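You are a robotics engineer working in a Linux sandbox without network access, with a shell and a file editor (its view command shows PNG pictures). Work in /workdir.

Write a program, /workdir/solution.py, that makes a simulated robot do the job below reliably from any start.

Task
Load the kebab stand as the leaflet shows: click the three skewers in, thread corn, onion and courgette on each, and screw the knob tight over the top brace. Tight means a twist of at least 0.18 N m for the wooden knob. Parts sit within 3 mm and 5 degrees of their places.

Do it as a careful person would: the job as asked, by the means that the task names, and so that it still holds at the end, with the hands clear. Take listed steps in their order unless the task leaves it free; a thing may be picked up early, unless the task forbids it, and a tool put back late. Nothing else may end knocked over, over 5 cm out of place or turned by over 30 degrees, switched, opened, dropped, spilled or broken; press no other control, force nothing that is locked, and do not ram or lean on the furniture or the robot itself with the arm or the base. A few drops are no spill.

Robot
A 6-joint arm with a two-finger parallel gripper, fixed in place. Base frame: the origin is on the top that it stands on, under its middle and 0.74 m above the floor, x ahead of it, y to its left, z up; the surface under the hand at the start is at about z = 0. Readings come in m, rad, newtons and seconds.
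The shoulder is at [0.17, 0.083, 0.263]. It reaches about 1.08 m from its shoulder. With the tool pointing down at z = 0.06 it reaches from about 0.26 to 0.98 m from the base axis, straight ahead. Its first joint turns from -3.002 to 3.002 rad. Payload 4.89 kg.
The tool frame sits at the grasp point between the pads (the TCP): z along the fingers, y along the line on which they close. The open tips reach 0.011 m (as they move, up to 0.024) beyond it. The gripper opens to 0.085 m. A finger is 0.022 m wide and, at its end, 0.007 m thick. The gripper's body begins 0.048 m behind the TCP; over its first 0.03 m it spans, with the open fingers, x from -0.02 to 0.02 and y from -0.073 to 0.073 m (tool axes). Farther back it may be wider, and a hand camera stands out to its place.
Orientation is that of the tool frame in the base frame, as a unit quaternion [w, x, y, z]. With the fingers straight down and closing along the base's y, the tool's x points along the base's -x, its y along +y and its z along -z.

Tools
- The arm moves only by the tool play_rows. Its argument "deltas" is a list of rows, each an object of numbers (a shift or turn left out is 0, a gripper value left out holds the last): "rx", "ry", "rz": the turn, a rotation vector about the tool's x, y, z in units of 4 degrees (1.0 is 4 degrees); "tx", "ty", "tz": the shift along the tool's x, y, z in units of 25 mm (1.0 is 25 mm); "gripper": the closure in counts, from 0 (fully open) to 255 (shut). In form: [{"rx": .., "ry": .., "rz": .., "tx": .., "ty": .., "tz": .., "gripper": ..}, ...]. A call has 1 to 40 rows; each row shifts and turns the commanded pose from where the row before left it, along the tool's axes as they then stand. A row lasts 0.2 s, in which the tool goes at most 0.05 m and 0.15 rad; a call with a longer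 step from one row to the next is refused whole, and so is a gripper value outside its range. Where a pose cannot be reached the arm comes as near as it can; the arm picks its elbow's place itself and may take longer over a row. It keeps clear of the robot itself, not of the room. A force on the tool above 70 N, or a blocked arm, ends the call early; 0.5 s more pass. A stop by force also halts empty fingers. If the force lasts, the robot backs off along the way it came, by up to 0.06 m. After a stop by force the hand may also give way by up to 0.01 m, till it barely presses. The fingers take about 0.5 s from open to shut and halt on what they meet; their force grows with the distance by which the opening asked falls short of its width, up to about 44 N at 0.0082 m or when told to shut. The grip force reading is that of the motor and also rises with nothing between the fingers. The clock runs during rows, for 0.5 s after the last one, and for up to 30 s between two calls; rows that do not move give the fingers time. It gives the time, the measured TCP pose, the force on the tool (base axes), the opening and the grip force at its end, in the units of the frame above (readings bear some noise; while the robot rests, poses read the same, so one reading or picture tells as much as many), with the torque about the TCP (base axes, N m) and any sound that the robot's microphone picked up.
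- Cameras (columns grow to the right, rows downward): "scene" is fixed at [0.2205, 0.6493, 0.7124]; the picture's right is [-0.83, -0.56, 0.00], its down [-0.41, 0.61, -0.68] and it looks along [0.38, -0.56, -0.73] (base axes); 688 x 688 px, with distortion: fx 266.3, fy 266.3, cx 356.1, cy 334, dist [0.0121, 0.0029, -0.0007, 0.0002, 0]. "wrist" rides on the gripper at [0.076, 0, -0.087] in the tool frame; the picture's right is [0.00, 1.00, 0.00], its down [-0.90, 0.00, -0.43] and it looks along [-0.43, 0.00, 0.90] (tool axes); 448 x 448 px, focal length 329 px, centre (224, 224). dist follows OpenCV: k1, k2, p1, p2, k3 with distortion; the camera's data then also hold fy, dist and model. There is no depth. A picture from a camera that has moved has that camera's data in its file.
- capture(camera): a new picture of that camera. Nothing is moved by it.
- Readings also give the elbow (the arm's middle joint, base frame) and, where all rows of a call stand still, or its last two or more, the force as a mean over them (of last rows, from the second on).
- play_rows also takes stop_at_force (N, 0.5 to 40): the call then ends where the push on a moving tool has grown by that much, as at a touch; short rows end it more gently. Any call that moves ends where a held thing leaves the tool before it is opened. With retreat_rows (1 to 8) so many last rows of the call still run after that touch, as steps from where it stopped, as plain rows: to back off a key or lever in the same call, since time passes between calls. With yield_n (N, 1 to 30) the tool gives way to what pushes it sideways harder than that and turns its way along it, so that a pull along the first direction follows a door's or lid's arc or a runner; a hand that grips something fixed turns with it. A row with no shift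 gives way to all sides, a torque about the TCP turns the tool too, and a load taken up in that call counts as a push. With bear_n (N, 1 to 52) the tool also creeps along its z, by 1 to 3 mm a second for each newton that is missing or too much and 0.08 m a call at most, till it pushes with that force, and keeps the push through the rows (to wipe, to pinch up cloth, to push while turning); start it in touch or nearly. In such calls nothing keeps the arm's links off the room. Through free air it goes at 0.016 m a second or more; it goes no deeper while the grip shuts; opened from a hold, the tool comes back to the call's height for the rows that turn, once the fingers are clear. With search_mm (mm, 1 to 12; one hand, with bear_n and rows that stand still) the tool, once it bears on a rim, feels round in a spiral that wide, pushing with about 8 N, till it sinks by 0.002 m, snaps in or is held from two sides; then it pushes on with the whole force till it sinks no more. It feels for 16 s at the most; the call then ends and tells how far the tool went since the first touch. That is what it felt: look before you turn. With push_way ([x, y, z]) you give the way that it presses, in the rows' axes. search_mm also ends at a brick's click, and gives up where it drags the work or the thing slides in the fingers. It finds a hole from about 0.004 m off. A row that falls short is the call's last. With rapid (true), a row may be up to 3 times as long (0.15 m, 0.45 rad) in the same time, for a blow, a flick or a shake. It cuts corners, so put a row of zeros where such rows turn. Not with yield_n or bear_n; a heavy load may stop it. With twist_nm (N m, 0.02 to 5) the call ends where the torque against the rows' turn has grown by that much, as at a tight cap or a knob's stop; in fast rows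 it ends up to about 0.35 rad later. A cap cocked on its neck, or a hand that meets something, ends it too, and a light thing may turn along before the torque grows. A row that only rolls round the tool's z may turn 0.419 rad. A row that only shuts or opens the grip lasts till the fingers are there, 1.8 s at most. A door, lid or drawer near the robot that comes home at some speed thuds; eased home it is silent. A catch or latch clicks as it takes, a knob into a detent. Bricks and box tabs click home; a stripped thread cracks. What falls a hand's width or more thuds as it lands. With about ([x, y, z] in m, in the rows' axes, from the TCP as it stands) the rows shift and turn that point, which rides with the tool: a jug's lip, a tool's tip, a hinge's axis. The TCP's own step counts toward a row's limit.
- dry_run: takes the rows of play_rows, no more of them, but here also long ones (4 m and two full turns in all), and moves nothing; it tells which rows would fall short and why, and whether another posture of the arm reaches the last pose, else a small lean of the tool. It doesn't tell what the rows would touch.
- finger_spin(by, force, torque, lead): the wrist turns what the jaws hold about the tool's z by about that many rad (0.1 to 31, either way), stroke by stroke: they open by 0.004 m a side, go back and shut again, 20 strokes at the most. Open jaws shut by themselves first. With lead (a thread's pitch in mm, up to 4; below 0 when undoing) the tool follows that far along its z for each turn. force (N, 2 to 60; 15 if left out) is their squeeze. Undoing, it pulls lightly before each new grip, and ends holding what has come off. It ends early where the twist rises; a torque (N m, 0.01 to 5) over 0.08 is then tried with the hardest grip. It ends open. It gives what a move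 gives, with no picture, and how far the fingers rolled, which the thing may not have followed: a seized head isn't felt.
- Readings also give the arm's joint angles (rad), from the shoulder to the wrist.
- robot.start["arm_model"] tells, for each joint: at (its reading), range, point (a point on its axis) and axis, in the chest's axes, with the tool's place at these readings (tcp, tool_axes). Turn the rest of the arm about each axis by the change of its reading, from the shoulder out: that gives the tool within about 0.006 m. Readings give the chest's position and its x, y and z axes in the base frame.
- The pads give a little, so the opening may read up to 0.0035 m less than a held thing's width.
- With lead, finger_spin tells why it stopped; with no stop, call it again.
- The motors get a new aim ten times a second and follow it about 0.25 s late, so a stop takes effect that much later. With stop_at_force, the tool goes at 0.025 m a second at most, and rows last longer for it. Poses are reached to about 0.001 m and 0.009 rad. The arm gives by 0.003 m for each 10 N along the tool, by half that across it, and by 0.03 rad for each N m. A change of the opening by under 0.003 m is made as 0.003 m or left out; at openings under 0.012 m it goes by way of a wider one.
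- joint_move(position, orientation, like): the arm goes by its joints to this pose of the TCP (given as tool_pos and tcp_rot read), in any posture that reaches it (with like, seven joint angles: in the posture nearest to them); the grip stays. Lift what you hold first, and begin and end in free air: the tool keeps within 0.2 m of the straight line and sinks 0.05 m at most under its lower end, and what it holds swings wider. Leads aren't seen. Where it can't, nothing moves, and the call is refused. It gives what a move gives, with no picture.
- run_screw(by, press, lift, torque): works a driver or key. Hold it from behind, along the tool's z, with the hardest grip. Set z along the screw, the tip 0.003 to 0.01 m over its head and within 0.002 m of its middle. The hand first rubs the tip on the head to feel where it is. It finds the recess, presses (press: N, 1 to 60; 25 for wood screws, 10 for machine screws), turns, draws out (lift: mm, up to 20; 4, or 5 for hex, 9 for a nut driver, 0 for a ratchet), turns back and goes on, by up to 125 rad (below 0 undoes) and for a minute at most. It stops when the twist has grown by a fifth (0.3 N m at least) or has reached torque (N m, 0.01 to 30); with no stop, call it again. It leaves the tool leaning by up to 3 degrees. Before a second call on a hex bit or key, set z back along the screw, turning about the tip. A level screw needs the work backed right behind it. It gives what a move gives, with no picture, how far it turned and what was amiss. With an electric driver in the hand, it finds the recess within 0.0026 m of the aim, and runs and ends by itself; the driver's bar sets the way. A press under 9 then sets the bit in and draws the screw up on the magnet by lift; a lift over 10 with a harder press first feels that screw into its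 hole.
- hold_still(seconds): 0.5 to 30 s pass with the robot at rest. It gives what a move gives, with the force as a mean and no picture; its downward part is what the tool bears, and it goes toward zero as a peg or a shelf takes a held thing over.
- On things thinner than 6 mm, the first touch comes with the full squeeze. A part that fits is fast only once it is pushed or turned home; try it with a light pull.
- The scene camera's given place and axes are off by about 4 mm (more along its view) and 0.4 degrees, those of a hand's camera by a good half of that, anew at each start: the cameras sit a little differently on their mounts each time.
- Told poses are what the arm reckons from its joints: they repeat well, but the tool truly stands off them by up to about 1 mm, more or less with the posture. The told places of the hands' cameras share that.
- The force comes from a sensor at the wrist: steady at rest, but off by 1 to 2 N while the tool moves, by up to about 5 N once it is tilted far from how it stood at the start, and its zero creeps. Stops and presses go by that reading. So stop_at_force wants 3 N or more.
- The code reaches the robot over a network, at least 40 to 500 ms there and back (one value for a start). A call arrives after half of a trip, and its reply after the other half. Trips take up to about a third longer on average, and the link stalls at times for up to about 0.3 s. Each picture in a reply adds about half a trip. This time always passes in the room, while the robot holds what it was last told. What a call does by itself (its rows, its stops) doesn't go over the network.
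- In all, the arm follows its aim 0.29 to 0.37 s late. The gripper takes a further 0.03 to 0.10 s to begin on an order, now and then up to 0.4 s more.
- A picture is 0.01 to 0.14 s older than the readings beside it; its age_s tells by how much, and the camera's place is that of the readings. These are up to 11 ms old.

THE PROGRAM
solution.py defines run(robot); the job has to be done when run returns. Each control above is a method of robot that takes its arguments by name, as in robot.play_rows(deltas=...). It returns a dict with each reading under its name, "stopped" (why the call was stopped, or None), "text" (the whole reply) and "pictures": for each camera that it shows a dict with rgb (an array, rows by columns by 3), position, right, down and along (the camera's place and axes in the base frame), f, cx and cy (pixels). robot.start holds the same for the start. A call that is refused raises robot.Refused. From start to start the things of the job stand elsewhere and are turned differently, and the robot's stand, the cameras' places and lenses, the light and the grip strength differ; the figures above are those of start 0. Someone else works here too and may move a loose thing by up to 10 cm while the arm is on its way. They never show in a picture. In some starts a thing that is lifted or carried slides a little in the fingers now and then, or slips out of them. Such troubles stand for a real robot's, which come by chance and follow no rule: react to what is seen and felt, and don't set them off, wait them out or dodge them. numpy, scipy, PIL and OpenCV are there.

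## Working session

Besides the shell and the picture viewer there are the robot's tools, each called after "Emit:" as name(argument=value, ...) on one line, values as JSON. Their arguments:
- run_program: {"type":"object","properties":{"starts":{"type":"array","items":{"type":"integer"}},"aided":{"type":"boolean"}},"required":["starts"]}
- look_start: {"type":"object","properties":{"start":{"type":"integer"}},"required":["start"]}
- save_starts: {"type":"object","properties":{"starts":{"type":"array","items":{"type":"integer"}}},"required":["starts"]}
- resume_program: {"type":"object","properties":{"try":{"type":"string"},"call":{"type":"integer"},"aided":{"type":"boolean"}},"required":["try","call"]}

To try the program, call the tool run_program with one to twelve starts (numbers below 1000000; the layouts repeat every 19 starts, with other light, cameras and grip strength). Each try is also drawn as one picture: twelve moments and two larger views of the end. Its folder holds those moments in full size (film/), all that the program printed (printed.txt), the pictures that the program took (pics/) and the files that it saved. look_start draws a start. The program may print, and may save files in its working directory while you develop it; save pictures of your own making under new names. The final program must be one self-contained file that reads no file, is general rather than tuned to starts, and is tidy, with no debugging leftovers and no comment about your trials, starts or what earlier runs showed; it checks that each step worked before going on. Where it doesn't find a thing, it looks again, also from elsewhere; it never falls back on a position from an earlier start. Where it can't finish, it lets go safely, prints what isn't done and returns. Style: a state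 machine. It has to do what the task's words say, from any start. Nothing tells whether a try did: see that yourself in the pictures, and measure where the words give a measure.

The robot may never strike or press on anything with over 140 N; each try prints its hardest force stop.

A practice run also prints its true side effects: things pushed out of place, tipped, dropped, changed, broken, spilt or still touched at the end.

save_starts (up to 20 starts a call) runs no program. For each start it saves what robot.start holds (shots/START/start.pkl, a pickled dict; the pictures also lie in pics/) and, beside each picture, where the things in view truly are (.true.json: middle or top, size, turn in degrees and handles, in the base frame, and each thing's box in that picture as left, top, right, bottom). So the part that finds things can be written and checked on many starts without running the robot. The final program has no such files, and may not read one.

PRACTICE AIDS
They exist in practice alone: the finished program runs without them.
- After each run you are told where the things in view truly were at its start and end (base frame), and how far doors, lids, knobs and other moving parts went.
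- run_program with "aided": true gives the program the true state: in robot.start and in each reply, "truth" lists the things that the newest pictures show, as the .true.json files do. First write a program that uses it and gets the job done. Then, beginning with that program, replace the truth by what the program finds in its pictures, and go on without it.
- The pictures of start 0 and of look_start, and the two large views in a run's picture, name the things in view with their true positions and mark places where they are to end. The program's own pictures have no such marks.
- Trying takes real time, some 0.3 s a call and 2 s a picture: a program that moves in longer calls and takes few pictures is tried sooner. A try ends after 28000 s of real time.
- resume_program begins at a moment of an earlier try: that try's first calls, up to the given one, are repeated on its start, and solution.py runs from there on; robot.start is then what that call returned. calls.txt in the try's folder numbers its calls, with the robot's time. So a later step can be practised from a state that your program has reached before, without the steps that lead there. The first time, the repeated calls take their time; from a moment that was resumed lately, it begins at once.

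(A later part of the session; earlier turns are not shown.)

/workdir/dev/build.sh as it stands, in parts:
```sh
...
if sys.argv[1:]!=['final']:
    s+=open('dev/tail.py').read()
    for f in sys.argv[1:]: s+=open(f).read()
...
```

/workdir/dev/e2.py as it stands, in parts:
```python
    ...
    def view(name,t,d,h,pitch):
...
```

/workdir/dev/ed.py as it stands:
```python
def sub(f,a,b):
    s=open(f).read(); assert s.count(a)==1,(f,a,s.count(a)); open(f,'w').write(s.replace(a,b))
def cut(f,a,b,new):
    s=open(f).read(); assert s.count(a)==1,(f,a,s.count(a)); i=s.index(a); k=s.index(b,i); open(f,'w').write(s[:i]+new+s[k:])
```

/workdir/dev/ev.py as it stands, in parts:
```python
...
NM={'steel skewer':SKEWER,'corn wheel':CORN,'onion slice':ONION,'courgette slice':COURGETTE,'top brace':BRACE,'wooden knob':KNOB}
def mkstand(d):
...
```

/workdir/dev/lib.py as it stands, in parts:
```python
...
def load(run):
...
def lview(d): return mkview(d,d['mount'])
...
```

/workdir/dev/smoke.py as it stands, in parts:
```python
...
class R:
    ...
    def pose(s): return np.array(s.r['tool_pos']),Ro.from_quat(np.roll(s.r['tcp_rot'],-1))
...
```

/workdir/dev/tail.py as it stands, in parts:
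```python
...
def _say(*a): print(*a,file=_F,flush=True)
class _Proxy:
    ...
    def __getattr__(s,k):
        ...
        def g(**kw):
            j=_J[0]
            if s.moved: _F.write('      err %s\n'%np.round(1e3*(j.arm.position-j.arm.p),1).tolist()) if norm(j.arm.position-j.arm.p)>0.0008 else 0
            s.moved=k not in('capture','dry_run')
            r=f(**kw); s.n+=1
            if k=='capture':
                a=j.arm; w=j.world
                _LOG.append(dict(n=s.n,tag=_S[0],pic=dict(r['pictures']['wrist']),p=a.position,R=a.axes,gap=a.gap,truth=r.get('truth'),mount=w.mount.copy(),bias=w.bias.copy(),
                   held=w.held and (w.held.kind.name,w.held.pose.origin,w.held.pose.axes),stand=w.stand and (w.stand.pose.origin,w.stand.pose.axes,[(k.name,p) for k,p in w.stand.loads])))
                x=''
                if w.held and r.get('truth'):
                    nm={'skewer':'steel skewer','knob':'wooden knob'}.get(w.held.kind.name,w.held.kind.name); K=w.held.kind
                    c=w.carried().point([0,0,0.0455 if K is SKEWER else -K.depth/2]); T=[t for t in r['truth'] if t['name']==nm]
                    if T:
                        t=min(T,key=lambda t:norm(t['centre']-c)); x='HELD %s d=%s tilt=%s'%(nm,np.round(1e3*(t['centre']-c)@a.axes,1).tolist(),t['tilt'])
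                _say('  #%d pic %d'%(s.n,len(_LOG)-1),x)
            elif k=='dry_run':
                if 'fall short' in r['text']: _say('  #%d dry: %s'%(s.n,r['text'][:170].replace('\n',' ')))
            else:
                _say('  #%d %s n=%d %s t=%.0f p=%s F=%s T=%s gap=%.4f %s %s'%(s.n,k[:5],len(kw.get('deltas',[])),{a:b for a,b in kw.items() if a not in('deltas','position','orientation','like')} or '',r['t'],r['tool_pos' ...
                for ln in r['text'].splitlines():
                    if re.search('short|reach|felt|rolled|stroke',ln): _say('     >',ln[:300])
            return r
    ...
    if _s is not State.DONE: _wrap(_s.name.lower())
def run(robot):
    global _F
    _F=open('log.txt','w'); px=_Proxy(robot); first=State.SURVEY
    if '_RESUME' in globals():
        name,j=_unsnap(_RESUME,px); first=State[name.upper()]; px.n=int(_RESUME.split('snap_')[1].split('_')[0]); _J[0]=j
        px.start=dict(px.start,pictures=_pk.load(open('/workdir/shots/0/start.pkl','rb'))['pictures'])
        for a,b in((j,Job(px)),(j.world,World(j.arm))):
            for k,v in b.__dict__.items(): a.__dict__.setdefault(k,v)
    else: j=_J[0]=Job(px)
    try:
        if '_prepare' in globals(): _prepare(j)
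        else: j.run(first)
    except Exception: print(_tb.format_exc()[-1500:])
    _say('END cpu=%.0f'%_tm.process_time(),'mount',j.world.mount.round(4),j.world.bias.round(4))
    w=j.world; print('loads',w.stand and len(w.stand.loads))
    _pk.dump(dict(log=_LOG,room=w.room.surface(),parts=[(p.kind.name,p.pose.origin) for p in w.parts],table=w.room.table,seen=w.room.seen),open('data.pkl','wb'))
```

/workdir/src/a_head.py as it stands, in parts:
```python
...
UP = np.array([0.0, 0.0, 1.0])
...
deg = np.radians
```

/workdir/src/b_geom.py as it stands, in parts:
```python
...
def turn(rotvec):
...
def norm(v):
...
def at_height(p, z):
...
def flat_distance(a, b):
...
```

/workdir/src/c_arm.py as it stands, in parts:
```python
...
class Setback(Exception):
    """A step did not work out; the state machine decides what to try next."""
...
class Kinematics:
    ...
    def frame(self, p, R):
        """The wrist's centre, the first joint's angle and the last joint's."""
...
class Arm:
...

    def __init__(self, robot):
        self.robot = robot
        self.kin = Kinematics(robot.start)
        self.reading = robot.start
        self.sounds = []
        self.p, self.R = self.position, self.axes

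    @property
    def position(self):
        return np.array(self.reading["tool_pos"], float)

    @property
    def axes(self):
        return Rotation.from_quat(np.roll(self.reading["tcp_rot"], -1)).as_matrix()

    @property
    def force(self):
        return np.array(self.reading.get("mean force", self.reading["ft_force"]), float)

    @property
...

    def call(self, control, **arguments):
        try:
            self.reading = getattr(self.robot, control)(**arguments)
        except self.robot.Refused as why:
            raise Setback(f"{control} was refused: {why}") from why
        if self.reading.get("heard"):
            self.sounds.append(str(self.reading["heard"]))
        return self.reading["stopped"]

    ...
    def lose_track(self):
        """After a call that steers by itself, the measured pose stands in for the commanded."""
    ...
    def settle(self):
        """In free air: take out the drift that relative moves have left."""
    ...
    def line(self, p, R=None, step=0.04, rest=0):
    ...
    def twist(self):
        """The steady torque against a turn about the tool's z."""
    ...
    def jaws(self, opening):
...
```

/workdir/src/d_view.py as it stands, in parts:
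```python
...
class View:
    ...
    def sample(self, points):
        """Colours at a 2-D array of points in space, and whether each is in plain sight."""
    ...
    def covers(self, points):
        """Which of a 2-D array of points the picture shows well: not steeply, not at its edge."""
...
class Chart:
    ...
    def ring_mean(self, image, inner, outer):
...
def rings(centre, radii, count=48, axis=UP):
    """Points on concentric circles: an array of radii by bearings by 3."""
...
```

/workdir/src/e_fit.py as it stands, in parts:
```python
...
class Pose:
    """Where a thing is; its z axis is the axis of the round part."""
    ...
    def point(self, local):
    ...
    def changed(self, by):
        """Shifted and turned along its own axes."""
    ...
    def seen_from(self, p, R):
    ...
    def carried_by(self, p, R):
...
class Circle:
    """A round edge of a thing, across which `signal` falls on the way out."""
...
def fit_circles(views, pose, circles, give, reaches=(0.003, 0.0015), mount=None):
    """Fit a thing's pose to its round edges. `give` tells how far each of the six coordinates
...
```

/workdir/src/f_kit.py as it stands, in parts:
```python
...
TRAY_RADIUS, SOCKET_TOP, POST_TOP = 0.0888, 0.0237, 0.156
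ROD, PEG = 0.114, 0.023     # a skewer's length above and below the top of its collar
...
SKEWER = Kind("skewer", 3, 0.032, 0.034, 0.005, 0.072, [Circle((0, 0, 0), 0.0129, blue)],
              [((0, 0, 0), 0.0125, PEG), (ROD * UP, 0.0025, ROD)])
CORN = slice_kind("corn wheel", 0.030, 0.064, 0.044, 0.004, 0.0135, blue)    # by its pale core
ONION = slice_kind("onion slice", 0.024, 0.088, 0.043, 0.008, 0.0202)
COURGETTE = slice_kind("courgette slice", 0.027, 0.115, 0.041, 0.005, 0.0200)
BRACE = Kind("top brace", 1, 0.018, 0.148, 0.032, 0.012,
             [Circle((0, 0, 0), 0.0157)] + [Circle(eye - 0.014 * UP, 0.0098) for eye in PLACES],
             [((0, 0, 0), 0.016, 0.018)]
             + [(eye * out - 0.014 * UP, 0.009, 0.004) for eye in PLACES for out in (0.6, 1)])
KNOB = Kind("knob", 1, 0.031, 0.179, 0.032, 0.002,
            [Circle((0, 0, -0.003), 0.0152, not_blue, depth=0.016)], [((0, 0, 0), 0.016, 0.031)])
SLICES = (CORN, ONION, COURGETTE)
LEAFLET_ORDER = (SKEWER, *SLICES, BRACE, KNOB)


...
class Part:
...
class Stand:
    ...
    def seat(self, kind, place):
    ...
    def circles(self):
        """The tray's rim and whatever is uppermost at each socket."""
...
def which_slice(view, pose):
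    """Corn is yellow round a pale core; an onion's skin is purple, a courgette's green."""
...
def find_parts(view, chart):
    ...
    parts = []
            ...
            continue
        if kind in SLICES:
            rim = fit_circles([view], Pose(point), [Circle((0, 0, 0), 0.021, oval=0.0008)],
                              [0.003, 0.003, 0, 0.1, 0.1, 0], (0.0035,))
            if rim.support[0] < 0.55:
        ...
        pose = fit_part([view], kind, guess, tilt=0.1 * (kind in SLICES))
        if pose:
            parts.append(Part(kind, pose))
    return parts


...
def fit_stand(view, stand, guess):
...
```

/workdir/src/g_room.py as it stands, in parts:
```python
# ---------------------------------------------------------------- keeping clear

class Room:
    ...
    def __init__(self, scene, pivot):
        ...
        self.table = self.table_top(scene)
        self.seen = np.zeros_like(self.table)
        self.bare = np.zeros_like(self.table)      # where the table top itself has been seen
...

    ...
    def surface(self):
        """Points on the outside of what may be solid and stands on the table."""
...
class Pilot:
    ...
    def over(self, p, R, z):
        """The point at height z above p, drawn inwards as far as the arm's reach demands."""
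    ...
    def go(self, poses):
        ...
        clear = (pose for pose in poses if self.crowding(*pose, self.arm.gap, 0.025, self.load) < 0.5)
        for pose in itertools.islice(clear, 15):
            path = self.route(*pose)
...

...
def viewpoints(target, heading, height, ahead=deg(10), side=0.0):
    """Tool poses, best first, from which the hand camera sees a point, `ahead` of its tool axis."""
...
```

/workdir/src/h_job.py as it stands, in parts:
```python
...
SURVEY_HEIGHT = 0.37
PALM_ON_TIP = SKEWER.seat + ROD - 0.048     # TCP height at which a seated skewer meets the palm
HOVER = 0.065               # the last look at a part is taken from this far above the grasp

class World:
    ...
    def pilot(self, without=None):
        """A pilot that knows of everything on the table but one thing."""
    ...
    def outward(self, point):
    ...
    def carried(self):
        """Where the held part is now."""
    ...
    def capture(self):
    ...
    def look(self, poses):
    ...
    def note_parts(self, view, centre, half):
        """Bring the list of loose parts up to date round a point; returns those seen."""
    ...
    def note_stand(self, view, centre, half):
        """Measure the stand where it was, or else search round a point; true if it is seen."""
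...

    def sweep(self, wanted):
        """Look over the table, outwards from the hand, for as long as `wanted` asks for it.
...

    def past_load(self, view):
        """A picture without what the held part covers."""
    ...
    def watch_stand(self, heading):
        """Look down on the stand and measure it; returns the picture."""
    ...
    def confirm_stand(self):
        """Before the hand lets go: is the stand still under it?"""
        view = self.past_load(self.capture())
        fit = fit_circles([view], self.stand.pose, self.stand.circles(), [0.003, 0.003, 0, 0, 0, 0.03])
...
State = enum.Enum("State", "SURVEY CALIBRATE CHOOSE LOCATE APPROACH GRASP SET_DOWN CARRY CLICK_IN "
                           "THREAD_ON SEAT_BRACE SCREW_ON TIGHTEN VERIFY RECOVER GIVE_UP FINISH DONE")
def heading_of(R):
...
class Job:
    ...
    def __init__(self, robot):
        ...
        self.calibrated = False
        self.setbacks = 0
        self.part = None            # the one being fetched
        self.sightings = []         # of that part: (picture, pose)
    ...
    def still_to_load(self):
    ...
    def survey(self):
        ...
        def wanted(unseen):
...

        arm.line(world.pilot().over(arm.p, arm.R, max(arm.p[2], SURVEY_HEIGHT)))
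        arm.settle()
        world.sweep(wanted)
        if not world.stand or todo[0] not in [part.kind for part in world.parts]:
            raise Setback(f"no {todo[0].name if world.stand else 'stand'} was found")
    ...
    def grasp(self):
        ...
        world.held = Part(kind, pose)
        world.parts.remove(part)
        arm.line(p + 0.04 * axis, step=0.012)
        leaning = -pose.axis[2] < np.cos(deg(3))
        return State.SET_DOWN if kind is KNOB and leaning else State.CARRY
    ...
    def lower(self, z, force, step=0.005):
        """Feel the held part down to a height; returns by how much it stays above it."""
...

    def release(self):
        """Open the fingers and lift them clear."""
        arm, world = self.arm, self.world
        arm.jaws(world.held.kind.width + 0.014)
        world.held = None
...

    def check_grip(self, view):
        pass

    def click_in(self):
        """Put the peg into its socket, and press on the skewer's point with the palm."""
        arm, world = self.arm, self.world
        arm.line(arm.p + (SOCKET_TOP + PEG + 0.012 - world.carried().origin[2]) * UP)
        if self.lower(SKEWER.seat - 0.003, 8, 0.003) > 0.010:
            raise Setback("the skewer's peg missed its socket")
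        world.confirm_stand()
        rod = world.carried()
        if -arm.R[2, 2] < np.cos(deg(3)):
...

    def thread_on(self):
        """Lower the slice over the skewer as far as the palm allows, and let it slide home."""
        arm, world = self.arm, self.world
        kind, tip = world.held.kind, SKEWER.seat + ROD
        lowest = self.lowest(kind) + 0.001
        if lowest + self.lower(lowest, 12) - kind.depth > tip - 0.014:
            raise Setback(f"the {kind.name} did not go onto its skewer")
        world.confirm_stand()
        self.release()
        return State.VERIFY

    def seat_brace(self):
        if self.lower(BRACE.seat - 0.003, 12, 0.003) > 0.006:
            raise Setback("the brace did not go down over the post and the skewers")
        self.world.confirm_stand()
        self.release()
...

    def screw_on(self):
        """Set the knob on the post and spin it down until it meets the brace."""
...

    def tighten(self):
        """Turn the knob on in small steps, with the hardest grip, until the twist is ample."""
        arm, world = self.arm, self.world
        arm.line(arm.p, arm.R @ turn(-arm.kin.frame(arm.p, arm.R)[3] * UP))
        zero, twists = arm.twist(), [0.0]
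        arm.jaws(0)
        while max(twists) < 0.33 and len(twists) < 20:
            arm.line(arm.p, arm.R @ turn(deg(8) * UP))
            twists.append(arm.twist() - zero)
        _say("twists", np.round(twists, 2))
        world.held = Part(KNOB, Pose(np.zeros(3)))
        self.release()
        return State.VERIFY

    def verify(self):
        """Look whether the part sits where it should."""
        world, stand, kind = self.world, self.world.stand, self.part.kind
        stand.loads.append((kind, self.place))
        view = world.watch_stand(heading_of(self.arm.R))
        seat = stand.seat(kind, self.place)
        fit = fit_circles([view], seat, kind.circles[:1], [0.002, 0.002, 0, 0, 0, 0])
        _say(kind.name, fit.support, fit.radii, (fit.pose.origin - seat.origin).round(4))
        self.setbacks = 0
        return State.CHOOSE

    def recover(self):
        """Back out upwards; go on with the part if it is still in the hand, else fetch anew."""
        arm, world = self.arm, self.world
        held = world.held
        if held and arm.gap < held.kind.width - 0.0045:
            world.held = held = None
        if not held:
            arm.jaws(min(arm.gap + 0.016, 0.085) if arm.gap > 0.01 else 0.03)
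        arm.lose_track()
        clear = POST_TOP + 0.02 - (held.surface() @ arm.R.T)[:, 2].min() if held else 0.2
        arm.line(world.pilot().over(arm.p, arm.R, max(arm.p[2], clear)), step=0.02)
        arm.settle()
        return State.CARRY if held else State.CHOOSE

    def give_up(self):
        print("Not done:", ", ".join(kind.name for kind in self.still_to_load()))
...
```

View /workdir/dev/v.png

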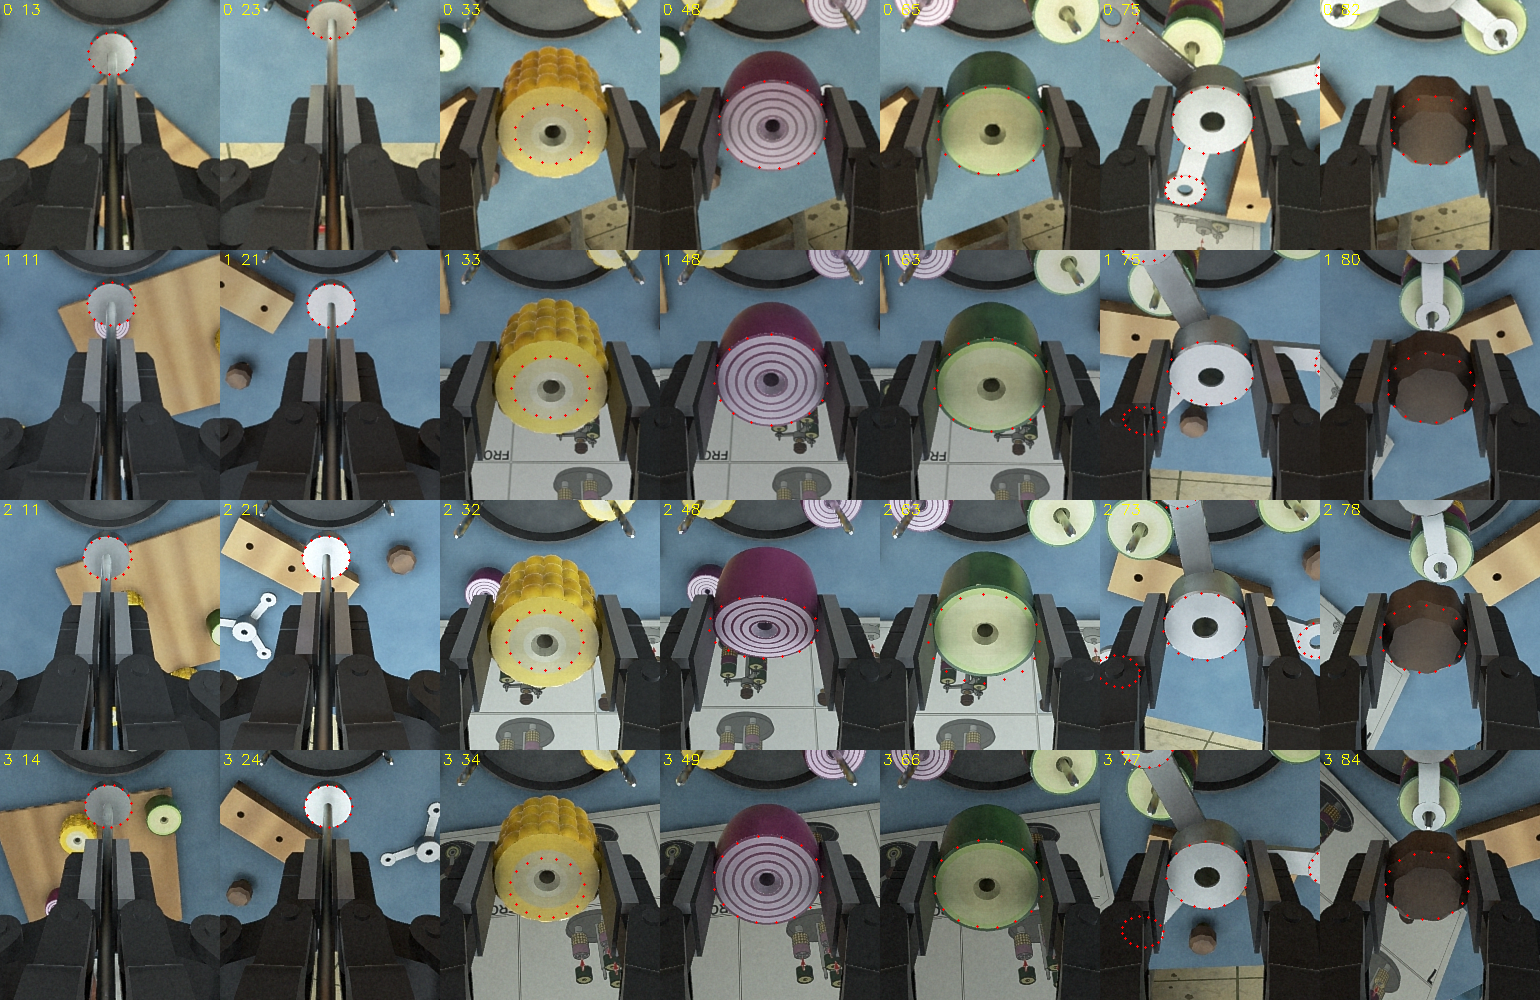

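```bash
cd /workdir && cat >> src/f_kit.py <<'E'



def fit_held(view, kind, pose):
    """The pose of a part between the fingers, where it may have slid downwards."""
    def fit(slide):
        guess = pose.changed(np.r_[-slide * UP, 0, 0, 0])
        face = np.median(view.sample(rings(guess.origin, [0.6 * edge.radius], axis=pose.axis))[0][0], 0)
        circle = replace(edge, signal=lambda colour: -norm(colour - face))
        return fit_circles([view], guess, [circle], [0.0001, 0.0004, 0.004, 0, 0, 0], (0.003, 0.001))

    edge = replace(kind.circles[0], radius=0.0212) if kind is CORN else kind.circles[0]
    return max(map(fit, np.arange(0, 0.02, 0.004)), key=lambda fit: fit.support[0])
E
cat > dev/t9.py <<'E'
exec(open('/workdir/dev/ev.py').read().split('if __name__')[0])
K={k.name:k for k in LEAFLET_ORDER}; R={}
for run in ('023_start0','023_start1','023_start2','023_start3'):
    L=load(run)['log']
    for i,d in enumerate(L):
        if d['tag']=='carry' and d['held']:
            k=K[d['held'][0]]; v=lview(d); pose=Pose(*d['held'][1:]).carried_by(d['p'],d['R'])
            c=pose.point([0,0,0.0455 if k is SKEWER else -k.depth/2]); t=min((t for t in d['truth'] if NM.get(t['name']) is k),key=lambda t:norm(t['centre']-c))
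            f=fit_held(v,k,pose); dz=((t['centre']-c)@pose.axes)[2]*1e3; e=(f.pose.origin-pose.origin)@pose.axes*1e3
            R.setdefault(k.name,[]).append('%.1f/%.1f s%.2f r%.1f'%(dz,e[2],f.support[0],f.radii[0]*1e3))
for k,x in R.items(): print(k,' | '.join(x))
E
python3 dev/t9.py
```

```text
skewer 0.4/0.9 s0.77 r12.7 | 0.2/0.5 s0.86 r12.8 | 3.2/2.3 s0.80 r12.8 | 0.5/0.3 s0.84 r12.7 | 0.1/-0.3 s0.92 r12.8 | -0.6/0.2 s0.84 r12.8 | -0.1/-1.9 s0.97 r12.9 | 0.2/0.5 s0.94 r12.7 | -0.5/0.3 s0.92 r12.7 | -0.1/-0.7 s0.86 r12.9 | -0.1/-0.3 s0.86 r12.8 | 0.1/-0.9 s0.89 r12.8
corn wheel -0.8/0.6 s0.46 r20.4 | 0.2/0.4 s0.87 r20.4 | 0.3/-7.4 s0.49 r21.1 | -0.3/-1.1 s0.41 r21.5 | 0.1/1.7 s0.87 r20.0 | -0.1/1.4 s1.00 r20.1 | -0.3/-0.2 s0.36 r20.3 | -0.7/1.5 s0.76 r19.8 | 0.4/-0.9 s0.92 r20.3 | 0.2/-7.0 s0.38 r20.9 | -5.7/-5.0 s0.72 r20.4 | 0.5/-0.0 s0.89 r20.0
onion slice 0.5/0.1 s0.93 r19.7 | 0.3/-1.9 s0.83 r18.5 | -0.0/0.3 s0.93 r19.4 | 0.3/0.6 s0.72 r19.5 | -0.6/-0.0 s0.85 r19.4 | 0.2/-0.1 s0.95 r19.5 | -0.1/0.9 s0.97 r19.2 | -2.3/-0.4 s0.77 r18.9 | 0.2/0.6 s0.49 r19.1 | 0.0/0.9 s0.66 r19.5 | 0.6/-0.3 s0.93 r19.6 | 0.5/0.0 s0.91 r19.5
courgette slice -0.4/0.4 s0.92 r19.1 | 0.3/1.2 s0.74 r19.7 | -0.3/1.6 s0.97 r18.8 | -2.4/-1.3 s0.97 r19.0 | -0.8/0.2 s0.86 r19.1 | 0.0/0.8 s0.97 r18.9 | -0.2/-0.3 s0.94 r19.2 | -3.7/-3.8 s0.86 r19.2 | -0.2/-1.0 s0.97 r19.2 | 0.2/0.4 s0.97 r19.2 | 0.8/2.1 s0.95 r18.8 | 0.2/0.3 s0.95 r19.2
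top brace -0.1/0.0 s0.55 r15.5 | 0.3/1.6 s0.69 r15.3 | -1.0/-0.4 s0.76 r15.5 | 0.0/0.7 s0.84 r15.4
knob 0.8/-0.1 s0.74 r15.5 | 0.7/-0.7 s0.51 r16.1 | 0.1/-0.7 s0.52 r15.6 | 0.2/0.0 s0.48 r15.6
```

```bash
cd /workdir && python3 - <<'E'
exec(open('dev/ed.py').read())
s=open('src/f_kit.py').read(); s=s[:s.index('def fit_held')]+'''def fit_held(view, kind, pose):
    """The pose of a part between the fingers, where it may have slid down; None if unclear."""
    def fit(slide):
        guess = pose.changed(np.r_[-slide * UP, 0, 0, 0])
        face = np.median(view.sample(rings(guess.origin, [0.6 * edge.radius], axis=pose.axis))[0][0], 0)
        circle = replace(edge, signal=lambda colour: -norm(colour - face))
        return fit_circles([view], guess, [circle], [0.0001, 0.0004, 0.004, 0, 0, 0], (0.003, 0.001))

    edge = SLICE_RIM if kind is CORN else kind.circles[0]
    best = max(map(fit, np.arange(0, 0.02, 0.004)), key=lambda fit: fit.support[0])
    return best.pose if best.support[0] > 0.6 else None


def height_over_seat(view, kind, seat):
    """How far above its seat on the stand a picture shows a part; None if it is not there."""
    edge = kind.circles[0]
    for rise in np.arange(0, 0.04 if kind in SLICES else 0.01, 0.006):
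        fit = fit_circles([view], seat.changed(np.r_[rise * UP, 0, 0, 0]), [edge],
                          [0.001, 0.001, 0.002, 0, 0, 0])
        if (fit.support[0] > 0.55 and abs(fit.radii[0] - edge.radius) < 0.001
                and flat_distance(fit.pose.origin, seat.origin) < 0.003
                and (kind not in SLICES or which_slice(view, fit.pose) is kind)):
            return fit.pose.origin[2] - seat.origin[2]
    return None
'''
open('src/f_kit.py','w').write(s)
sub('src/f_kit.py','SLICES = (CORN, ONION, COURGETTE)\n','SLICES = (CORN, ONION, COURGETTE)\nSLICE_RIM = Circle((0, 0, 0), 0.021, oval=0.0008)\n')
sub('src/f_kit.py','''fit_circles([view], Pose(point), [Circle((0, 0, 0), 0.021, oval=0.0008)],
                              [0.003''','''fit_circles([view], Pose(point), [SLICE_RIM], [0.003''')
sub('src/f_kit.py','''        if pose:
            parts.append(Part(kind, pose))
''','''        if not pose and kind is CORN and norm(point - view.origin) > 0.35:
            pose = guess        # from afar the core's edge is too faint to measure
        if pose:
            parts.append(Part(kind, pose))
''')
E
cat > dev/ev2.py <<'E'
exec(open('/workdir/dev/ev.py').read().split('if __name__')[0])
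K={k.name:k for k in LEAFLET_ORDER}; R={}
for run in [r for a in sys.argv[1:] for r in sorted(glob.glob('/workdir/runs/'+a))]:
    L=pickle.load(open(run+'/data.pkl','rb'))['log']
    for i,d in enumerate(L):
        if d['tag']=='verify':
            st=mkstand(d); v=lview(d); k,pl=st.loads[-1]; st.pose=fit_stand(v,st,st.pose) or st.pose
            h=height_over_seat(v,k,st.seat(k,pl)); R.setdefault(k.name,[]).append(None if h is None else round(float(h)*1e3,1))
            if h is None: print('miss',run[-10:],i,k.name)
            for k2 in LEAFLET_ORDER:
                for p2 in ([0,1,2] if k2.count==3 else [None]):
                    if (k2,p2) not in st.loads and height_over_seat(v,k2,st.seat(k2,p2)) is not None: print('false',run[-10:],i,k2.name,p2)
for k,x in R.items(): print(k,x)
E
python3 dev/ev2.py '023*'
```

```text
false 023_start3 36 onion slice 1
skewer [0.1, 0.0, 0.1, -0.0, -0.0, -0.0, 0.0, 0.1, -0.0, -0.1, 0.0, -0.0]
corn wheel [-0.0, 0.2, 0.2, 0.2, 0.2, 0.2, 0.2, -0.1, 0.1, 0.2, 0.2, 0.2]
onion slice [0.9, -0.3, 0.7, 0.5, -0.1, 0.1, 0.8, -0.2, -0.3, -0.2, -0.3, -0.4]
courgette slice [1.0, -0.2, 1.1, 1.1, 1.1, 0.3, 1.1, 1.4, 0.3, -0.3, -0.2, -0.3]
top brace [-0.2, 0.4, -0.2, -0.6]
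knob [1.2, 2.0, 0.9, 1.1]
```

```bash
cd /workdir && python3 - <<'E'
exec(open('dev/ed.py').read())
f='src/h_job.py'
cut(f,'    def sweep(self, wanted):','    def past_load','''    def sweep(self, wanted, height):
        """Look over the table, outwards from what is known, for as long as `wanted` asks for it.
        It takes the mask of unseen places and returns those that still matter."""
        room, arm = self.room, self.arm
        reach = flat_distance(room.ground, arm.kin.pivot)
        unseen = room.table & (reach > 0.2) & (reach < 1.05)
        for _ in range(30):
            if self.stand:
                unseen &= flat_distance(room.ground, self.stand.pose.origin) < 0.7
            gain = room.chart.ring_mean(wanted(unseen), 0, height / 2) * (reach > 0.28) * room.table
            if gain.max() < 0.03:
                return
            known = [thing.pose.origin for thing in (self.stand, *self.parts) if thing]
            gain *= np.exp(-flat_distance(room.ground, arm.p) / 0.8
                           - flat_distance(room.ground, np.mean(known or [room.middle], 0)) / 0.4)
            target = room.ground[np.unravel_index(gain.argmax(), gain.shape)]
            unseen &= flat_distance(room.ground, target) > 0.1
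            try:
                view = self.look(viewpoints(target, self.outward(target), height, deg(16)))
            except NoWay:
                unseen &= flat_distance(room.ground, target) > height / 2
                continue
            self.note_stand(view, target, 0.33)
            self.note_parts(view, target, 0.33)
            unseen &= ~view.covers(room.ground)

''')
sub('src/g_room.py','''        self.seen = np''','''        self.middle = self.ground[self.table].mean(0)
        self.seen = np''')
cut(f,'        view = self.past_load(self.capture())','# -------------------','''        fit = fit_circles([self.past_load(self.capture())], self.stand.pose, self.stand.circles(),
                          [0.003, 0.003, 0, 0, 0, 0.03])
        _say("confirm", fit.support.round(2), (fit.pose.origin - self.stand.pose.origin).round(4))
        if fit.support[0] < 0.4 or norm(fit.pose.origin - self.stand.pose.origin) > 0.005:
            raise Setback("the stand has moved")


''')
sub(f,'''        arm.line(world.pilot().over(arm.p, arm.R, max(arm.p[2], SURVEY_HEIGHT)))
        arm.settle()
        world.sweep(wanted)
''','''        arm.line(world.pilot().over(arm.p, arm.R, max(arm.p[2], SURVEY_HEIGHT)))
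        arm.settle()
        world.sweep(wanted, next(self.survey_heights))
''')
sub(f,'''        self.setbacks = 0
        self.part = None ''','''        self.survey_heights = itertools.cycle([SURVEY_HEIGHT, 0.28, 0.32])
        self.setbacks = 0           # since the last part went on
        self.misses = 0             # of the place on the stand, with the present grip
        self.part = None ''')
sub(f,'''        world.parts.remove(part)
''','''        world.parts.remove(part)
        self.misses = 0
''')
cut(f,'    def release(self):','    def release(self):','''    def insert(self, z, slack, step):
        """Feel the held part down to within `slack` of a height. When it has missed before,
        feel round for the hole as well."""
        arm, world = self.arm, self.world
        short = self.lower(z, 12, step)
        if short > slack and self.misses:
            arm.call("play_rows", deltas=[{}], bear_n=8, search_mm=5, push_way=(-UP @ arm.R).tolist())
            arm.lose_track()
            short = world.carried().origin[2] - z
        if short > slack:
            self.misses += 1
            raise Setback(f"the {world.held.kind.name} did not go into its place")
        world.confirm_stand()

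''') if False else None
sub(f,'    def release(self):','''    def insert(self, z, slack, step):
        """Feel the held part down to within `slack` of a height. When it has missed before,
        feel round for the hole as well."""
        arm, world = self.arm, self.world
        short = self.lower(z, 12, step)
        if short > slack and self.misses:
            arm.call("play_rows", deltas=[{}], bear_n=8, search_mm=5, push_way=(-UP @ arm.R).tolist())
            arm.lose_track()
            short = world.carried().origin[2] - z
        if short > slack:
            self.misses += 1
            raise Setback(f"the {world.held.kind.name} did not go into its place")
        world.confirm_stand()

    def release(self):''')
cut(f,'    def check_grip(self, view):','    def click_in','''    def check_grip(self, view):
        """Allow for the part having slid in the fingers."""
        arm, world = self.arm, self.world
        expected = world.carried()
        seen = fit_held(view, world.held.kind, expected)
        if seen and (expected.origin - seen.origin) @ expected.axis > 0.002:
            _say("slid", (expected.origin - seen.origin).round(4))
            world.held.pose = seen.seen_from(arm.position, arm.axes)

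''')
cut(f,'        if self.lower(SKEWER.seat - 0.003, 8','        rod = world','''        self.insert(SKEWER.seat - 0.003, 0.011, 0.003)
''')
cut(f,'    def thread_on(self):','    def screw_on','''    def thread_on(self):
        """Lower the slice over the skewer as far as the palm allows, and let it slide home."""
        kind = self.world.held.kind
        lowest = self.lowest(kind) + 0.001
        self.insert(lowest, SKEWER.seat + ROD + kind.depth - 0.016 - lowest, 0.005)
        self.release()
        return State.VERIFY

    def seat_brace(self):
        """Lower the hub over the post, and the three eyes over the skewers."""
        self.insert(BRACE.seat - 0.003, 0.011, 0.003)
        self.release()
        return State.VERIFY

''')
cut(f,'    def tighten(self):','def run(robot)','''    def tighten(self):
        """Turn the knob on with the hardest grip, pressing down so that the stand stays put."""
        arm, world = self.arm, self.world
        arm.line(at_height(arm.p, KNOB.seat + KNOB.grip), arm.R @ turn(-arm.roll * UP))
        slack, twists = arm.twist(), [0.0]
        arm.jaws(0)
        arm.line(arm.p - 0.004 * UP)
        while twists[-1] < AMPLE_TWIST and len(twists) - np.argmax(twists) < 5 and len(twists) < 24:
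            arm.line(arm.p, arm.R @ turn(deg(7) * UP))
            twists.append(arm.twist() - slack)
        _say("twists", np.round(twists, 2).tolist())
        arm.line(arm.p + 0.004 * UP)
        self.release(KNOB)
        self.twist = np.sort(twists)[-2:].mean()
        return State.VERIFY

    def verify(self):
        """Look whether the part sits where it should."""
        world, stand, kind = self.world, self.world.stand, self.part.kind
        stand.loads.append((kind, self.place))
        for swerve in (0, 1.0, -1.0):
            try:
                view = world.watch_stand(heading_of(self.arm.R) + swerve)
            except Setback:
                break
            rise = height_over_seat(view, kind, stand.seat(kind, self.place))
            _say("rise", rise)
            if rise is not None and (rise < 0.004 or kind in (CORN, ONION)):
                self.setbacks = 0
                return State.CHOOSE
        stand.loads.pop()
        raise Setback(f"the {kind.name} does not sit in its place")

    def recover(self):
        """Back out upwards; go on with the part if it is still in the hand, else fetch anew."""
        arm, world = self.arm, self.world
        held = world.held
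        if held and arm.gap < held.kind.width - 0.0045:
            world.held = held = None
        if not held:
            arm.jaws(min(arm.gap + 0.016, 0.085) if arm.gap > 0.01 else 0.03)
        arm.lose_track()
        clear = POST_TOP + 0.02 - (held.surface() @ arm.R.T)[:, 2].min() if held else 0.2
        arm.line(world.pilot().over(arm.p, arm.R, max(arm.p[2], clear)), step=0.02)
        arm.settle()
        if not held:
            return State.CHOOSE
        return State.SET_DOWN if self.misses > 1 and held.kind is not SKEWER else State.CARRY

    def give_up(self):
        print("Not done:", ", ".join(kind.name for kind in self.still_to_load()))
        return State.DONE

    def finish(self):
        """Take the hand well clear."""
        arm = self.arm
        arm.line(self.world.pilot().over(arm.p, arm.R, SURVEY_HEIGHT))
        print(f"The stand is loaded; the knob was tightened to {self.twist:.2f} N m.")
        return State.DONE


''')
sub(f,'''    def release(self):
        """Open the fingers and lift them clear."""
        arm, world = self.arm, self.world
        arm.jaws(world.held.kind.width + 0.014)''','''    def release(self, kind=None):
        """Open the fingers and lift them clear."""
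        arm, world = self.arm, self.world
        arm.jaws((kind or world.held.kind).width + 0.014)''')
sub(f,'HOVER = 0.065 ','AMPLE_TWIST = 0.31          # N m; the leaflet asks for 0.18\nHOVER = 0.065 ')
sub('src/c_arm.py','''    def call(self, control''','''    @property
    def roll(self):
        return self.kin.frame(self.p, self.R)[3]

    def call(self, control''')
sub('src/g_room.py','itertools.islice(clear, 15)','itertools.islice(clear, 12)')
sub('dev/tail.py',"x='HELD %s d=%s tilt=%s'%(nm,np.round(1e3*(t['centre']-c)@a.axes,1).tolist(),t['tilt'])","x='HELD %s d=%s dtilt=%.0f'%(nm,np.round(1e3*(t['centre']-c),1).tolist(),t['tilt']-np.degrees(w.carried().tilt))")
sub('dev/tail.py',"c=w.carried().point([0,0,0.0455 if K is SKEWER else -K.depth/2])","c=w.carried().point([0,0,0.0455 if K is SKEWER else -K.depth/2])")
E
sed -i 's/self.survey_heights = itertools.cycle(\[SURVEY_HEIGHT, 0.28, 0.32\])/self.surveys = 0/; s/world.sweep(wanted, next(self.survey_heights))/world.sweep(wanted, SURVEY_HEIGHT - 0.045 * (-self.surveys % 3))\n        self.surveys += 1/' src/h_job.py
cat > dev/sum.py <<'E'
import sys,glob,re,numpy as np
for run in [r for a in sys.argv[1:] for r in sorted(glob.glob('/workdir/runs/'+a))]:
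    L=open(run+'/log.txt').read().splitlines(); out=[]; st=''
    for ln in L:
        if re.match('[A-Z_]+ cpu',ln): st=ln.split()[0]
        m=re.search(r'#(\d+) pic (\d+) HELD (.*) d=(\[.*\]) dtilt=(\S+)',ln)
        if m and st=='CARRY':
            d=np.array(eval(m[4])); 
            if abs(d[2])>2 or abs(float(m[5]))>2 or ('brace' not in m[3] and np.hypot(*d[:2])>2): out.append('held@%s %s %s %s'%(m[2],m[3][:7],m[4],m[5]))
        if re.match('slid|twists|rise None',ln) or 'SETBACK' in ln or 'thud' in ln or 'left' in ln or 'leaves' in ln: out.append(ln.strip()[:150])
    print(run.split('/')[-1],'dry',sum('dry:' in l for l in L),'pics',sum(' pic ' in l for l in L),'|',' | '.join(out))
E
dev/build.sh; python3 dev/smoke.py
```

```text
smoke ok
```

Emit:
run_program(starts=[4,5,6,7,8,10], aided=true)

```text
start 4: the program ran to its end; ended at 858 s after 505 calls; force stops 0; side effects: none; picture: runs/024_start4/film.png
truly, at the start (base frame, m): kebab stand middle [0.713, -0.129, 0.078], turned -72.0 degrees; corn wheel middle [0.682, -0.294, 0.015], turned -105.0 degrees; corn wheel middle [0.28, -0.432, 0.015], turned 134.0 degrees; corn wheel middle [0.366, -0.321, 0.023], turned 29.0 degrees; onion slice middle [0.353, -0.457, 0.012], turned -82.0 degrees; onion slice middle [0.387, -0.202, 0.02], turned -42.0 degrees; onion slice middle [0.608, -0.384, 0.012], turned 71.0 degrees; courgette slice middle [0.459, -0.148, 0.022], turned 176.0 degrees; courgette slice middle [0.687, -0.418, 0.014], turned 24.0 degrees; courgette slice middle [0.469, -0.428, 0.014], turned -84.0 degrees; top brace middle [0.921, -0.206, 0.009], turned 156.0 degrees; steel skewer middle [0.761, -0.293, 0.078], turned -171.0 degrees; steel skewer middle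 [0.77, -0.347, 0.078], turned -171.0 degrees; steel skewer middle [0.779, -0.402, 0.078], turned -171.0 degrees; wooden knob middle [0.895, -0.399, 0.016], turned 61.0 degrees; vegetable board middle [0.429, -0.255, 0.004], turned 170.0 degrees
truly, at the end (base frame, m): kebab stand middle [0.713, -0.129, 0.078], turned -71.0 degrees; corn wheel middle [0.724, -0.076, 0.049], turned -169.0 degrees; corn wheel middle [0.754, -0.164, 0.049], turned -29.0 degrees; corn wheel middle [0.664, -0.146, 0.049], turned 92.0 degrees; onion slice middle [0.663, -0.146, 0.076], turned -16.0 degrees; onion slice middle [0.754, -0.164, 0.076], turned 129.0 degrees; onion slice middle [0.724, -0.077, 0.076], turned 6.0 degrees; courgette slice middle [0.754, -0.164, 0.102], turned -25.0 degrees; courgette slice middle [0.724, -0.077, 0.102], turned -6.0 degrees; courgette slice middle [0.664, -0.146, 0.102], turned 23.0 degrees; top brace middle [0.716, -0.116, 0.138], turned 167.0 degrees; steel skewer middle [0.724, -0.077, 0.08], turned 107.0 degrees; steel skewer middle [0.753, -0.164, 0.08], turned 7.0 degrees; steel skewer middle [0.663, -0.145, 0.08], turned -57.0 degrees; wooden knob middle [0.713, -0.129, 0.163], turned -166.0 degrees; skewer block middle [0.77, -0.347, 0.012], turned -171.0 degrees
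verify: the corn wheel does not sit in its place
The stand is loaded; the knob was tightened to 0.29 N m.
loads 14

start 5: the program ran to its end; ended at 633 s after 517 calls; force stops 0; side effects: none; picture: runs/024_start5/film.png
truly, at the start (base frame, m): kebab stand middle [0.728, -0.295, 0.078], turned -179.0 degrees; corn wheel middle [0.649, -0.021, 0.015], turned -123.0 degrees; corn wheel middle [0.453, -0.026, 0.015], turned 158.0 degrees; corn wheel middle [0.338, -0.398, 0.015], turned 105.0 degrees; onion slice middle [0.513, -0.377, 0.02], turned 163.0 degrees; onion slice middle [0.601, -0.221, 0.02], turned -93.0 degrees; onion slice middle [0.59, -0.406, 0.017], turned 1.0 degrees; courgette slice middle [0.719, -0.098, 0.014], turned -3.0 degrees; courgette slice middle [0.434, -0.302, 0.022], turned 21.0 degrees; courgette slice middle [0.442, -0.525, 0.014], turned 12.0 degrees; top brace middle [0.834, -0.104, 0.009], turned 70.0 degrees; steel skewer middle [0.865, -0.301, 0.078], turned -164.0 degrees; steel skewer middle [0.881, -0.354, 0.078], turned -164.0 degrees; steel skewer middle [0.896, -0.407, 0.078], turned -164.0 degrees; wooden knob middle [0.977, -0.357, 0.016], turned 92.0 degrees; vegetable board middle [0.503, -0.28, 0.004], turned -180.0 degrees
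truly, at the end (base frame, m): kebab stand middle [0.727, -0.295, 0.078], turned -178.0 degrees; corn wheel middle [0.726, -0.242, 0.049], turned 68.0 degrees; corn wheel middle [0.682, -0.323, 0.049], turned -161.0 degrees; onion slice middle [0.775, -0.32, 0.076], turned 6.0 degrees; onion slice middle [0.726, -0.241, 0.076], turned -159.0 degrees; onion slice middle [0.682, -0.322, 0.076], turned 110.0 degrees; courgette slice middle [0.726, -0.241, 0.102], turned -82.0 degrees; courgette slice middle [0.774, -0.32, 0.102], turned -137.0 degrees; courgette slice middle [0.683, -0.323, 0.102], turned 68.0 degrees; top brace middle [0.739, -0.301, 0.139], turned 60.0 degrees; wooden knob middle [0.978, -0.329, 0.016], turned -178.0 degrees; skewer block middle [0.88, -0.354, 0.012], turned -164.0 degrees; leaflet middle [0.719, -0.563, 0.133], turned -179.0 degrees
grasp: a move did not arrive: stopped in row 4: the held thing left the tool; the commanded pose is now the measured one
screw_on: the knob did not come to rest on the post
locate: the knob is not where it was
locate: the knob is not where it was
approach: the knob has gone
approach: the knob has gone
locate: the knob is not where it was
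approach: the knob has gone
Not done: knob
loads 13

start 6: the program ran to its end; ended at 866 s after 478 calls; force stops 0; side effects: none; picture: runs/024_start6/film.png
truly, at the start (base frame, m): kebab stand middle [0.325, 0.684, 0.078], turned -87.0 degrees; corn wheel middle [0.221, 0.509, 0.023], turned -113.0 degrees; corn wheel middle [0.106, 0.581, 0.015], turned 145.0 degrees; corn wheel middle [0.366, 0.468, 0.023], turned -170.0 degrees; onion slice middle [0.05, 0.402, 0.012], turned -134.0 degrees; onion slice middle [0.384, 0.267, 0.012], turned 112.0 degrees; onion slice middle [0.179, 0.714, 0.012], turned -60.0 degrees; courgette slice middle [0.018, 0.489, 0.014], turned 16.0 degrees; courgette slice middle [0.395, 0.385, 0.022], turned -94.0 degrees; courgette slice middle [0.313, 0.394, 0.022], turned -166.0 degrees; top brace middle [0.05, 0.832, 0.009], turned -26.0 degrees; steel skewer middle [0.287, 0.836, 0.078], turned -93.0 degrees; steel skewer middle [0.342, 0.833, 0.078], turned -93.0 degrees; steel skewer middle [0.397, 0.831, 0.078], turned -93.0 degrees; wooden knob middle [0.312, 0.954, 0.016], turned 92.0 degrees; vegetable board middle [0.29, 0.468, 0.004], turned -90.0 degrees
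truly, at the end (base frame, m): kebab stand middle [0.326, 0.684, 0.078], turned -87.0 degrees; corn wheel middle [0.355, 0.64, 0.049], turned -73.0 degrees; corn wheel middle [0.349, 0.732, 0.049], turned 26.0 degrees; onion slice middle [0.35, 0.732, 0.076], turned 33.0 degrees; onion slice middle [0.355, 0.64, 0.076], turned 176.0 degrees; onion slice middle [0.273, 0.681, 0.076], turned -168.0 degrees; courgette slice middle [0.273, 0.681, 0.102], turned -80.0 degrees; courgette slice middle [0.356, 0.64, 0.102], turned -30.0 degrees; courgette slice middle [0.35, 0.732, 0.102], turned 29.0 degrees; top brace middle [0.313, 0.684, 0.138], turned -88.0 degrees; steel skewer middle [0.35, 0.731, 0.08], turned 91.0 degrees; steel skewer middle [0.355, 0.64, 0.08], turned -31.0 degrees; steel skewer middle [0.273, 0.681, 0.08], turned -159.0 degrees; wooden knob middle [0.326, 0.684, 0.163], turned -176.0 degrees; leaflet middle [0.548, 0.611, 0.133], turned -87.0 degrees; skewer block middle [0.342, 0.833, 0.012], turned -93.0 degrees
The stand is loaded; the knob was tightened to 0.30 N m.
loads 14

start 7: the program ran to its end; ended at 708 s after 456 calls; force stops 0; side effects: none; picture: runs/024_start7/film.png
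truly, at the start (base frame, m): kebab stand middle [0.625, -0.299, 0.078], turned 174.0 degrees; corn wheel middle [0.627, -0.111, 0.015], turned 61.0 degrees; corn wheel middle [0.33, -0.372, 0.023], turned -3.0 degrees; corn wheel middle [0.524, -0.122, 0.015], turned -12.0 degrees; onion slice middle [0.228, -0.429, 0.012], turned -37.0 degrees; onion slice middle [0.261, -0.22, 0.012], turned 106.0 degrees; onion slice middle [0.453, -0.302, 0.02], turned 131.0 degrees; courgette slice middle [0.419, -0.423, 0.014], turned -95.0 degrees; courgette slice middle [0.375, -0.086, 0.014], turned -100.0 degrees; courgette slice middle [0.47, -0.224, 0.022], turned 24.0 degrees; top brace middle [0.852, -0.149, 0.009], turned 145.0 degrees; steel skewer middle [0.767, -0.308, 0.078], turned 180.0 degrees; steel skewer middle [0.767, -0.363, 0.078], turned 180.0 degrees; steel skewer middle [0.767, -0.418, 0.078], turned 180.0 degrees; wooden knob middle [0.874, -0.262, 0.016], turned -20.0 degrees; pork sausage middle [0.168, -0.295, 0.02], turned -95.0 degrees
truly, at the end (base frame, m): kebab stand middle [0.624, -0.299, 0.078], turned 174.0 degrees; corn wheel middle [0.668, -0.33, 0.049], turned -135.0 degrees; corn wheel middle [0.63, -0.246, 0.049], turned -51.0 degrees; corn wheel middle [0.576, -0.32, 0.049], turned 29.0 degrees; onion slice middle [0.667, -0.33, 0.076], turned -169.0 degrees; onion slice middle [0.576, -0.321, 0.076], turned 134.0 degrees; onion slice middle [0.63, -0.246, 0.076], turned 78.0 degrees; courgette slice middle [0.576, -0.32, 0.102], turned -11.0 degrees; courgette slice middle [0.63, -0.245, 0.102], turned -174.0 degrees; courgette slice middle [0.668, -0.33, 0.102], turned -152.0 degrees; top brace middle [0.626, -0.286,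 0.138], turned 173.0 degrees; steel skewer middle [0.667, -0.33, 0.08], turned 23.0 degrees; steel skewer middle [0.63, -0.246, 0.08], turned 134.0 degrees; steel skewer middle [0.576, -0.321, 0.08], turned -67.0 degrees; wooden knob middle [0.624, -0.299, 0.163], turned 85.0 degrees; leaflet middle [0.605, -0.564, 0.133], turned -180.0 degrees
The stand is loaded; the knob was tightened to 0.34 N m.
loads 14

start 8: the program ran to its end; ended at 750 s after 478 calls; force stops 0; side effects: none; picture: runs/024_start8/film.png
truly, at the start (base frame, m): kebab stand middle [0.683, -0.289, 0.078], turned -180.0 degrees; corn wheel middle [0.336, -0.349, 0.021], turned 41.0 degrees; corn wheel middle [0.519, -0.029, 0.015], turned -56.0 degrees; corn wheel middle [0.552, -0.403, 0.021], turned -92.0 degrees; onion slice middle [0.44, -0.077, 0.012], turned 119.0 degrees; onion slice middle [0.462, -0.411, 0.016], turned -133.0 degrees; onion slice middle [0.329, -0.442, 0.012], turned 68.0 degrees; courgette slice middle [0.34, -0.112, 0.014], turned 30.0 degrees; courgette slice middle [0.817, -0.209, 0.014], turned -10.0 degrees; courgette slice middle [0.398, -0.274, 0.022], turned 114.0 degrees; top brace middle [0.952, -0.342, 0.009], turned 153.0 degrees; steel skewer middle [0.815, -0.292, 0.078], turned -177.0 degrees; steel skewer middle [0.818, -0.347, 0.078], turned -177.0 degrees; steel skewer middle [0.82, -0.402, 0.078], turned -177.0 degrees; wooden knob middle [0.674, -0.098, 0.016], turned -18.0 degrees; pork sausage middle [0.218, -0.295, 0.02], turned -95.0 degrees
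truly, at the end (base frame, m): kebab stand middle [0.682, -0.289, 0.078], turned -180.0 degrees; corn wheel middle [0.728, -0.315, 0.049], turned -110.0 degrees; corn wheel middle [0.682, -0.236, 0.049], turned -146.0 degrees; corn wheel middle [0.637, -0.316, 0.049], turned 31.0 degrees; onion slice middle [0.729, -0.315, 0.076], turned -84.0 degrees; onion slice middle [0.637, -0.315, 0.076], turned -33.0 degrees; onion slice middle [0.682, -0.235, 0.076], turned 40.0 degrees; courgette slice middle [0.729, -0.315, 0.102], turned -151.0 degrees; courgette slice middle [0.636, -0.316, 0.102], turned 50.0 degrees; courgette slice middle [0.682, -0.235, 0.102], turned 64.0 degrees; top brace middle [0.682, -0.276, 0.138], turned 179.0 degrees; steel skewer middle [0.682, -0.236, 0.08], turned 110.0 degrees; steel skewer middle [0.728, -0.315, 0.08], turned 23.0 degrees; steel skewer middle [0.636, -0.316, 0.08], turned -77.0 degrees; wooden knob middle [0.682, -0.289, 0.163], turned 80.0 degrees; leaflet middle [0.635, -0.559, 0.133], turned -179.0 degrees
grasp: the fingers closed to 0.0381 m on the onion slice
The stand is loaded; the knob was tightened to 0.32 N m.
loads 14

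start 10: the program ran to its end; ended at 795 s after 492 calls; force stops 0; side effects: none; picture: runs/024_start10/film.png
truly, at the start (base frame, m): kebab stand middle [0.579, -0.288, 0.078], turned 175.0 degrees; corn wheel middle [0.549, -0.059, 0.015], turned -45.0 degrees; corn wheel middle [0.248, -0.494, 0.015], turned 155.0 degrees; corn wheel middle [0.428, -0.06, 0.015], turned 33.0 degrees; onion slice middle [0.274, -0.07, 0.012], turned -7.0 degrees; onion slice middle [0.342, -0.338, 0.02], turned -67.0 degrees; onion slice middle [0.465, -0.427, 0.012], turned 178.0 degrees; courgette slice middle [0.526, -0.427, 0.014], turned -164.0 degrees; courgette slice middle [0.727, -0.222, 0.014], turned -65.0 degrees; courgette slice middle [0.263, -0.26, 0.022], turned 144.0 degrees; top brace middle [0.82, -0.083, 0.009], turned 123.0 degrees; steel skewer middle [0.752, -0.309, 0.078], turned 173.0 degrees; steel skewer middle [0.745, -0.363, 0.078], turned 173.0 degrees; steel skewer middle [0.739, -0.418, 0.078], turned 173.0 degrees; wooden knob middle [0.863, -0.379, 0.016], turned -80.0 degrees; vegetable board middle [0.353, -0.28, 0.004], turned -180.0 degrees
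truly, at the end (base frame, m): kebab stand middle [0.578, -0.288, 0.078], turned 175.0 degrees; corn wheel middle [0.53, -0.311, 0.049], turned -13.0 degrees; corn wheel middle [0.583, -0.234, 0.049], turned 127.0 degrees; corn wheel middle [0.623, -0.318, 0.049], turned -166.0 degrees; onion slice middle [0.583, -0.234, 0.076], turned -83.0 degrees; onion slice middle [0.622, -0.318, 0.076], turned 139.0 degrees; onion slice middle [0.531, -0.311, 0.076], turned -83.0 degrees; courgette slice middle [0.531, -0.311, 0.102], turned -40.0 degrees; courgette slice middle [0.622, -0.318, 0.102], turned 100.0 degrees; courgette slice middle [0.583, -0.234, 0.102], turned 99.0 degrees; top brace middle [0.589, -0.296, 0.138], turned 54.0 degrees; steel skewer middle [0.583, -0.235, 0.08], turned 99.0 degrees; steel skewer middle [0.622, -0.318, 0.08], turned 18.0 degrees; steel skewer middle [0.53, -0.31, 0.08], turned -103.0 degrees; wooden knob middle [0.578, -0.288, 0.163], turned 24.0 degrees; leaflet middle [0.555, -0.564, 0.133], turned -180.0 degrees
The stand is loaded; the knob was tightened to 0.34 N m.
loads 14
```

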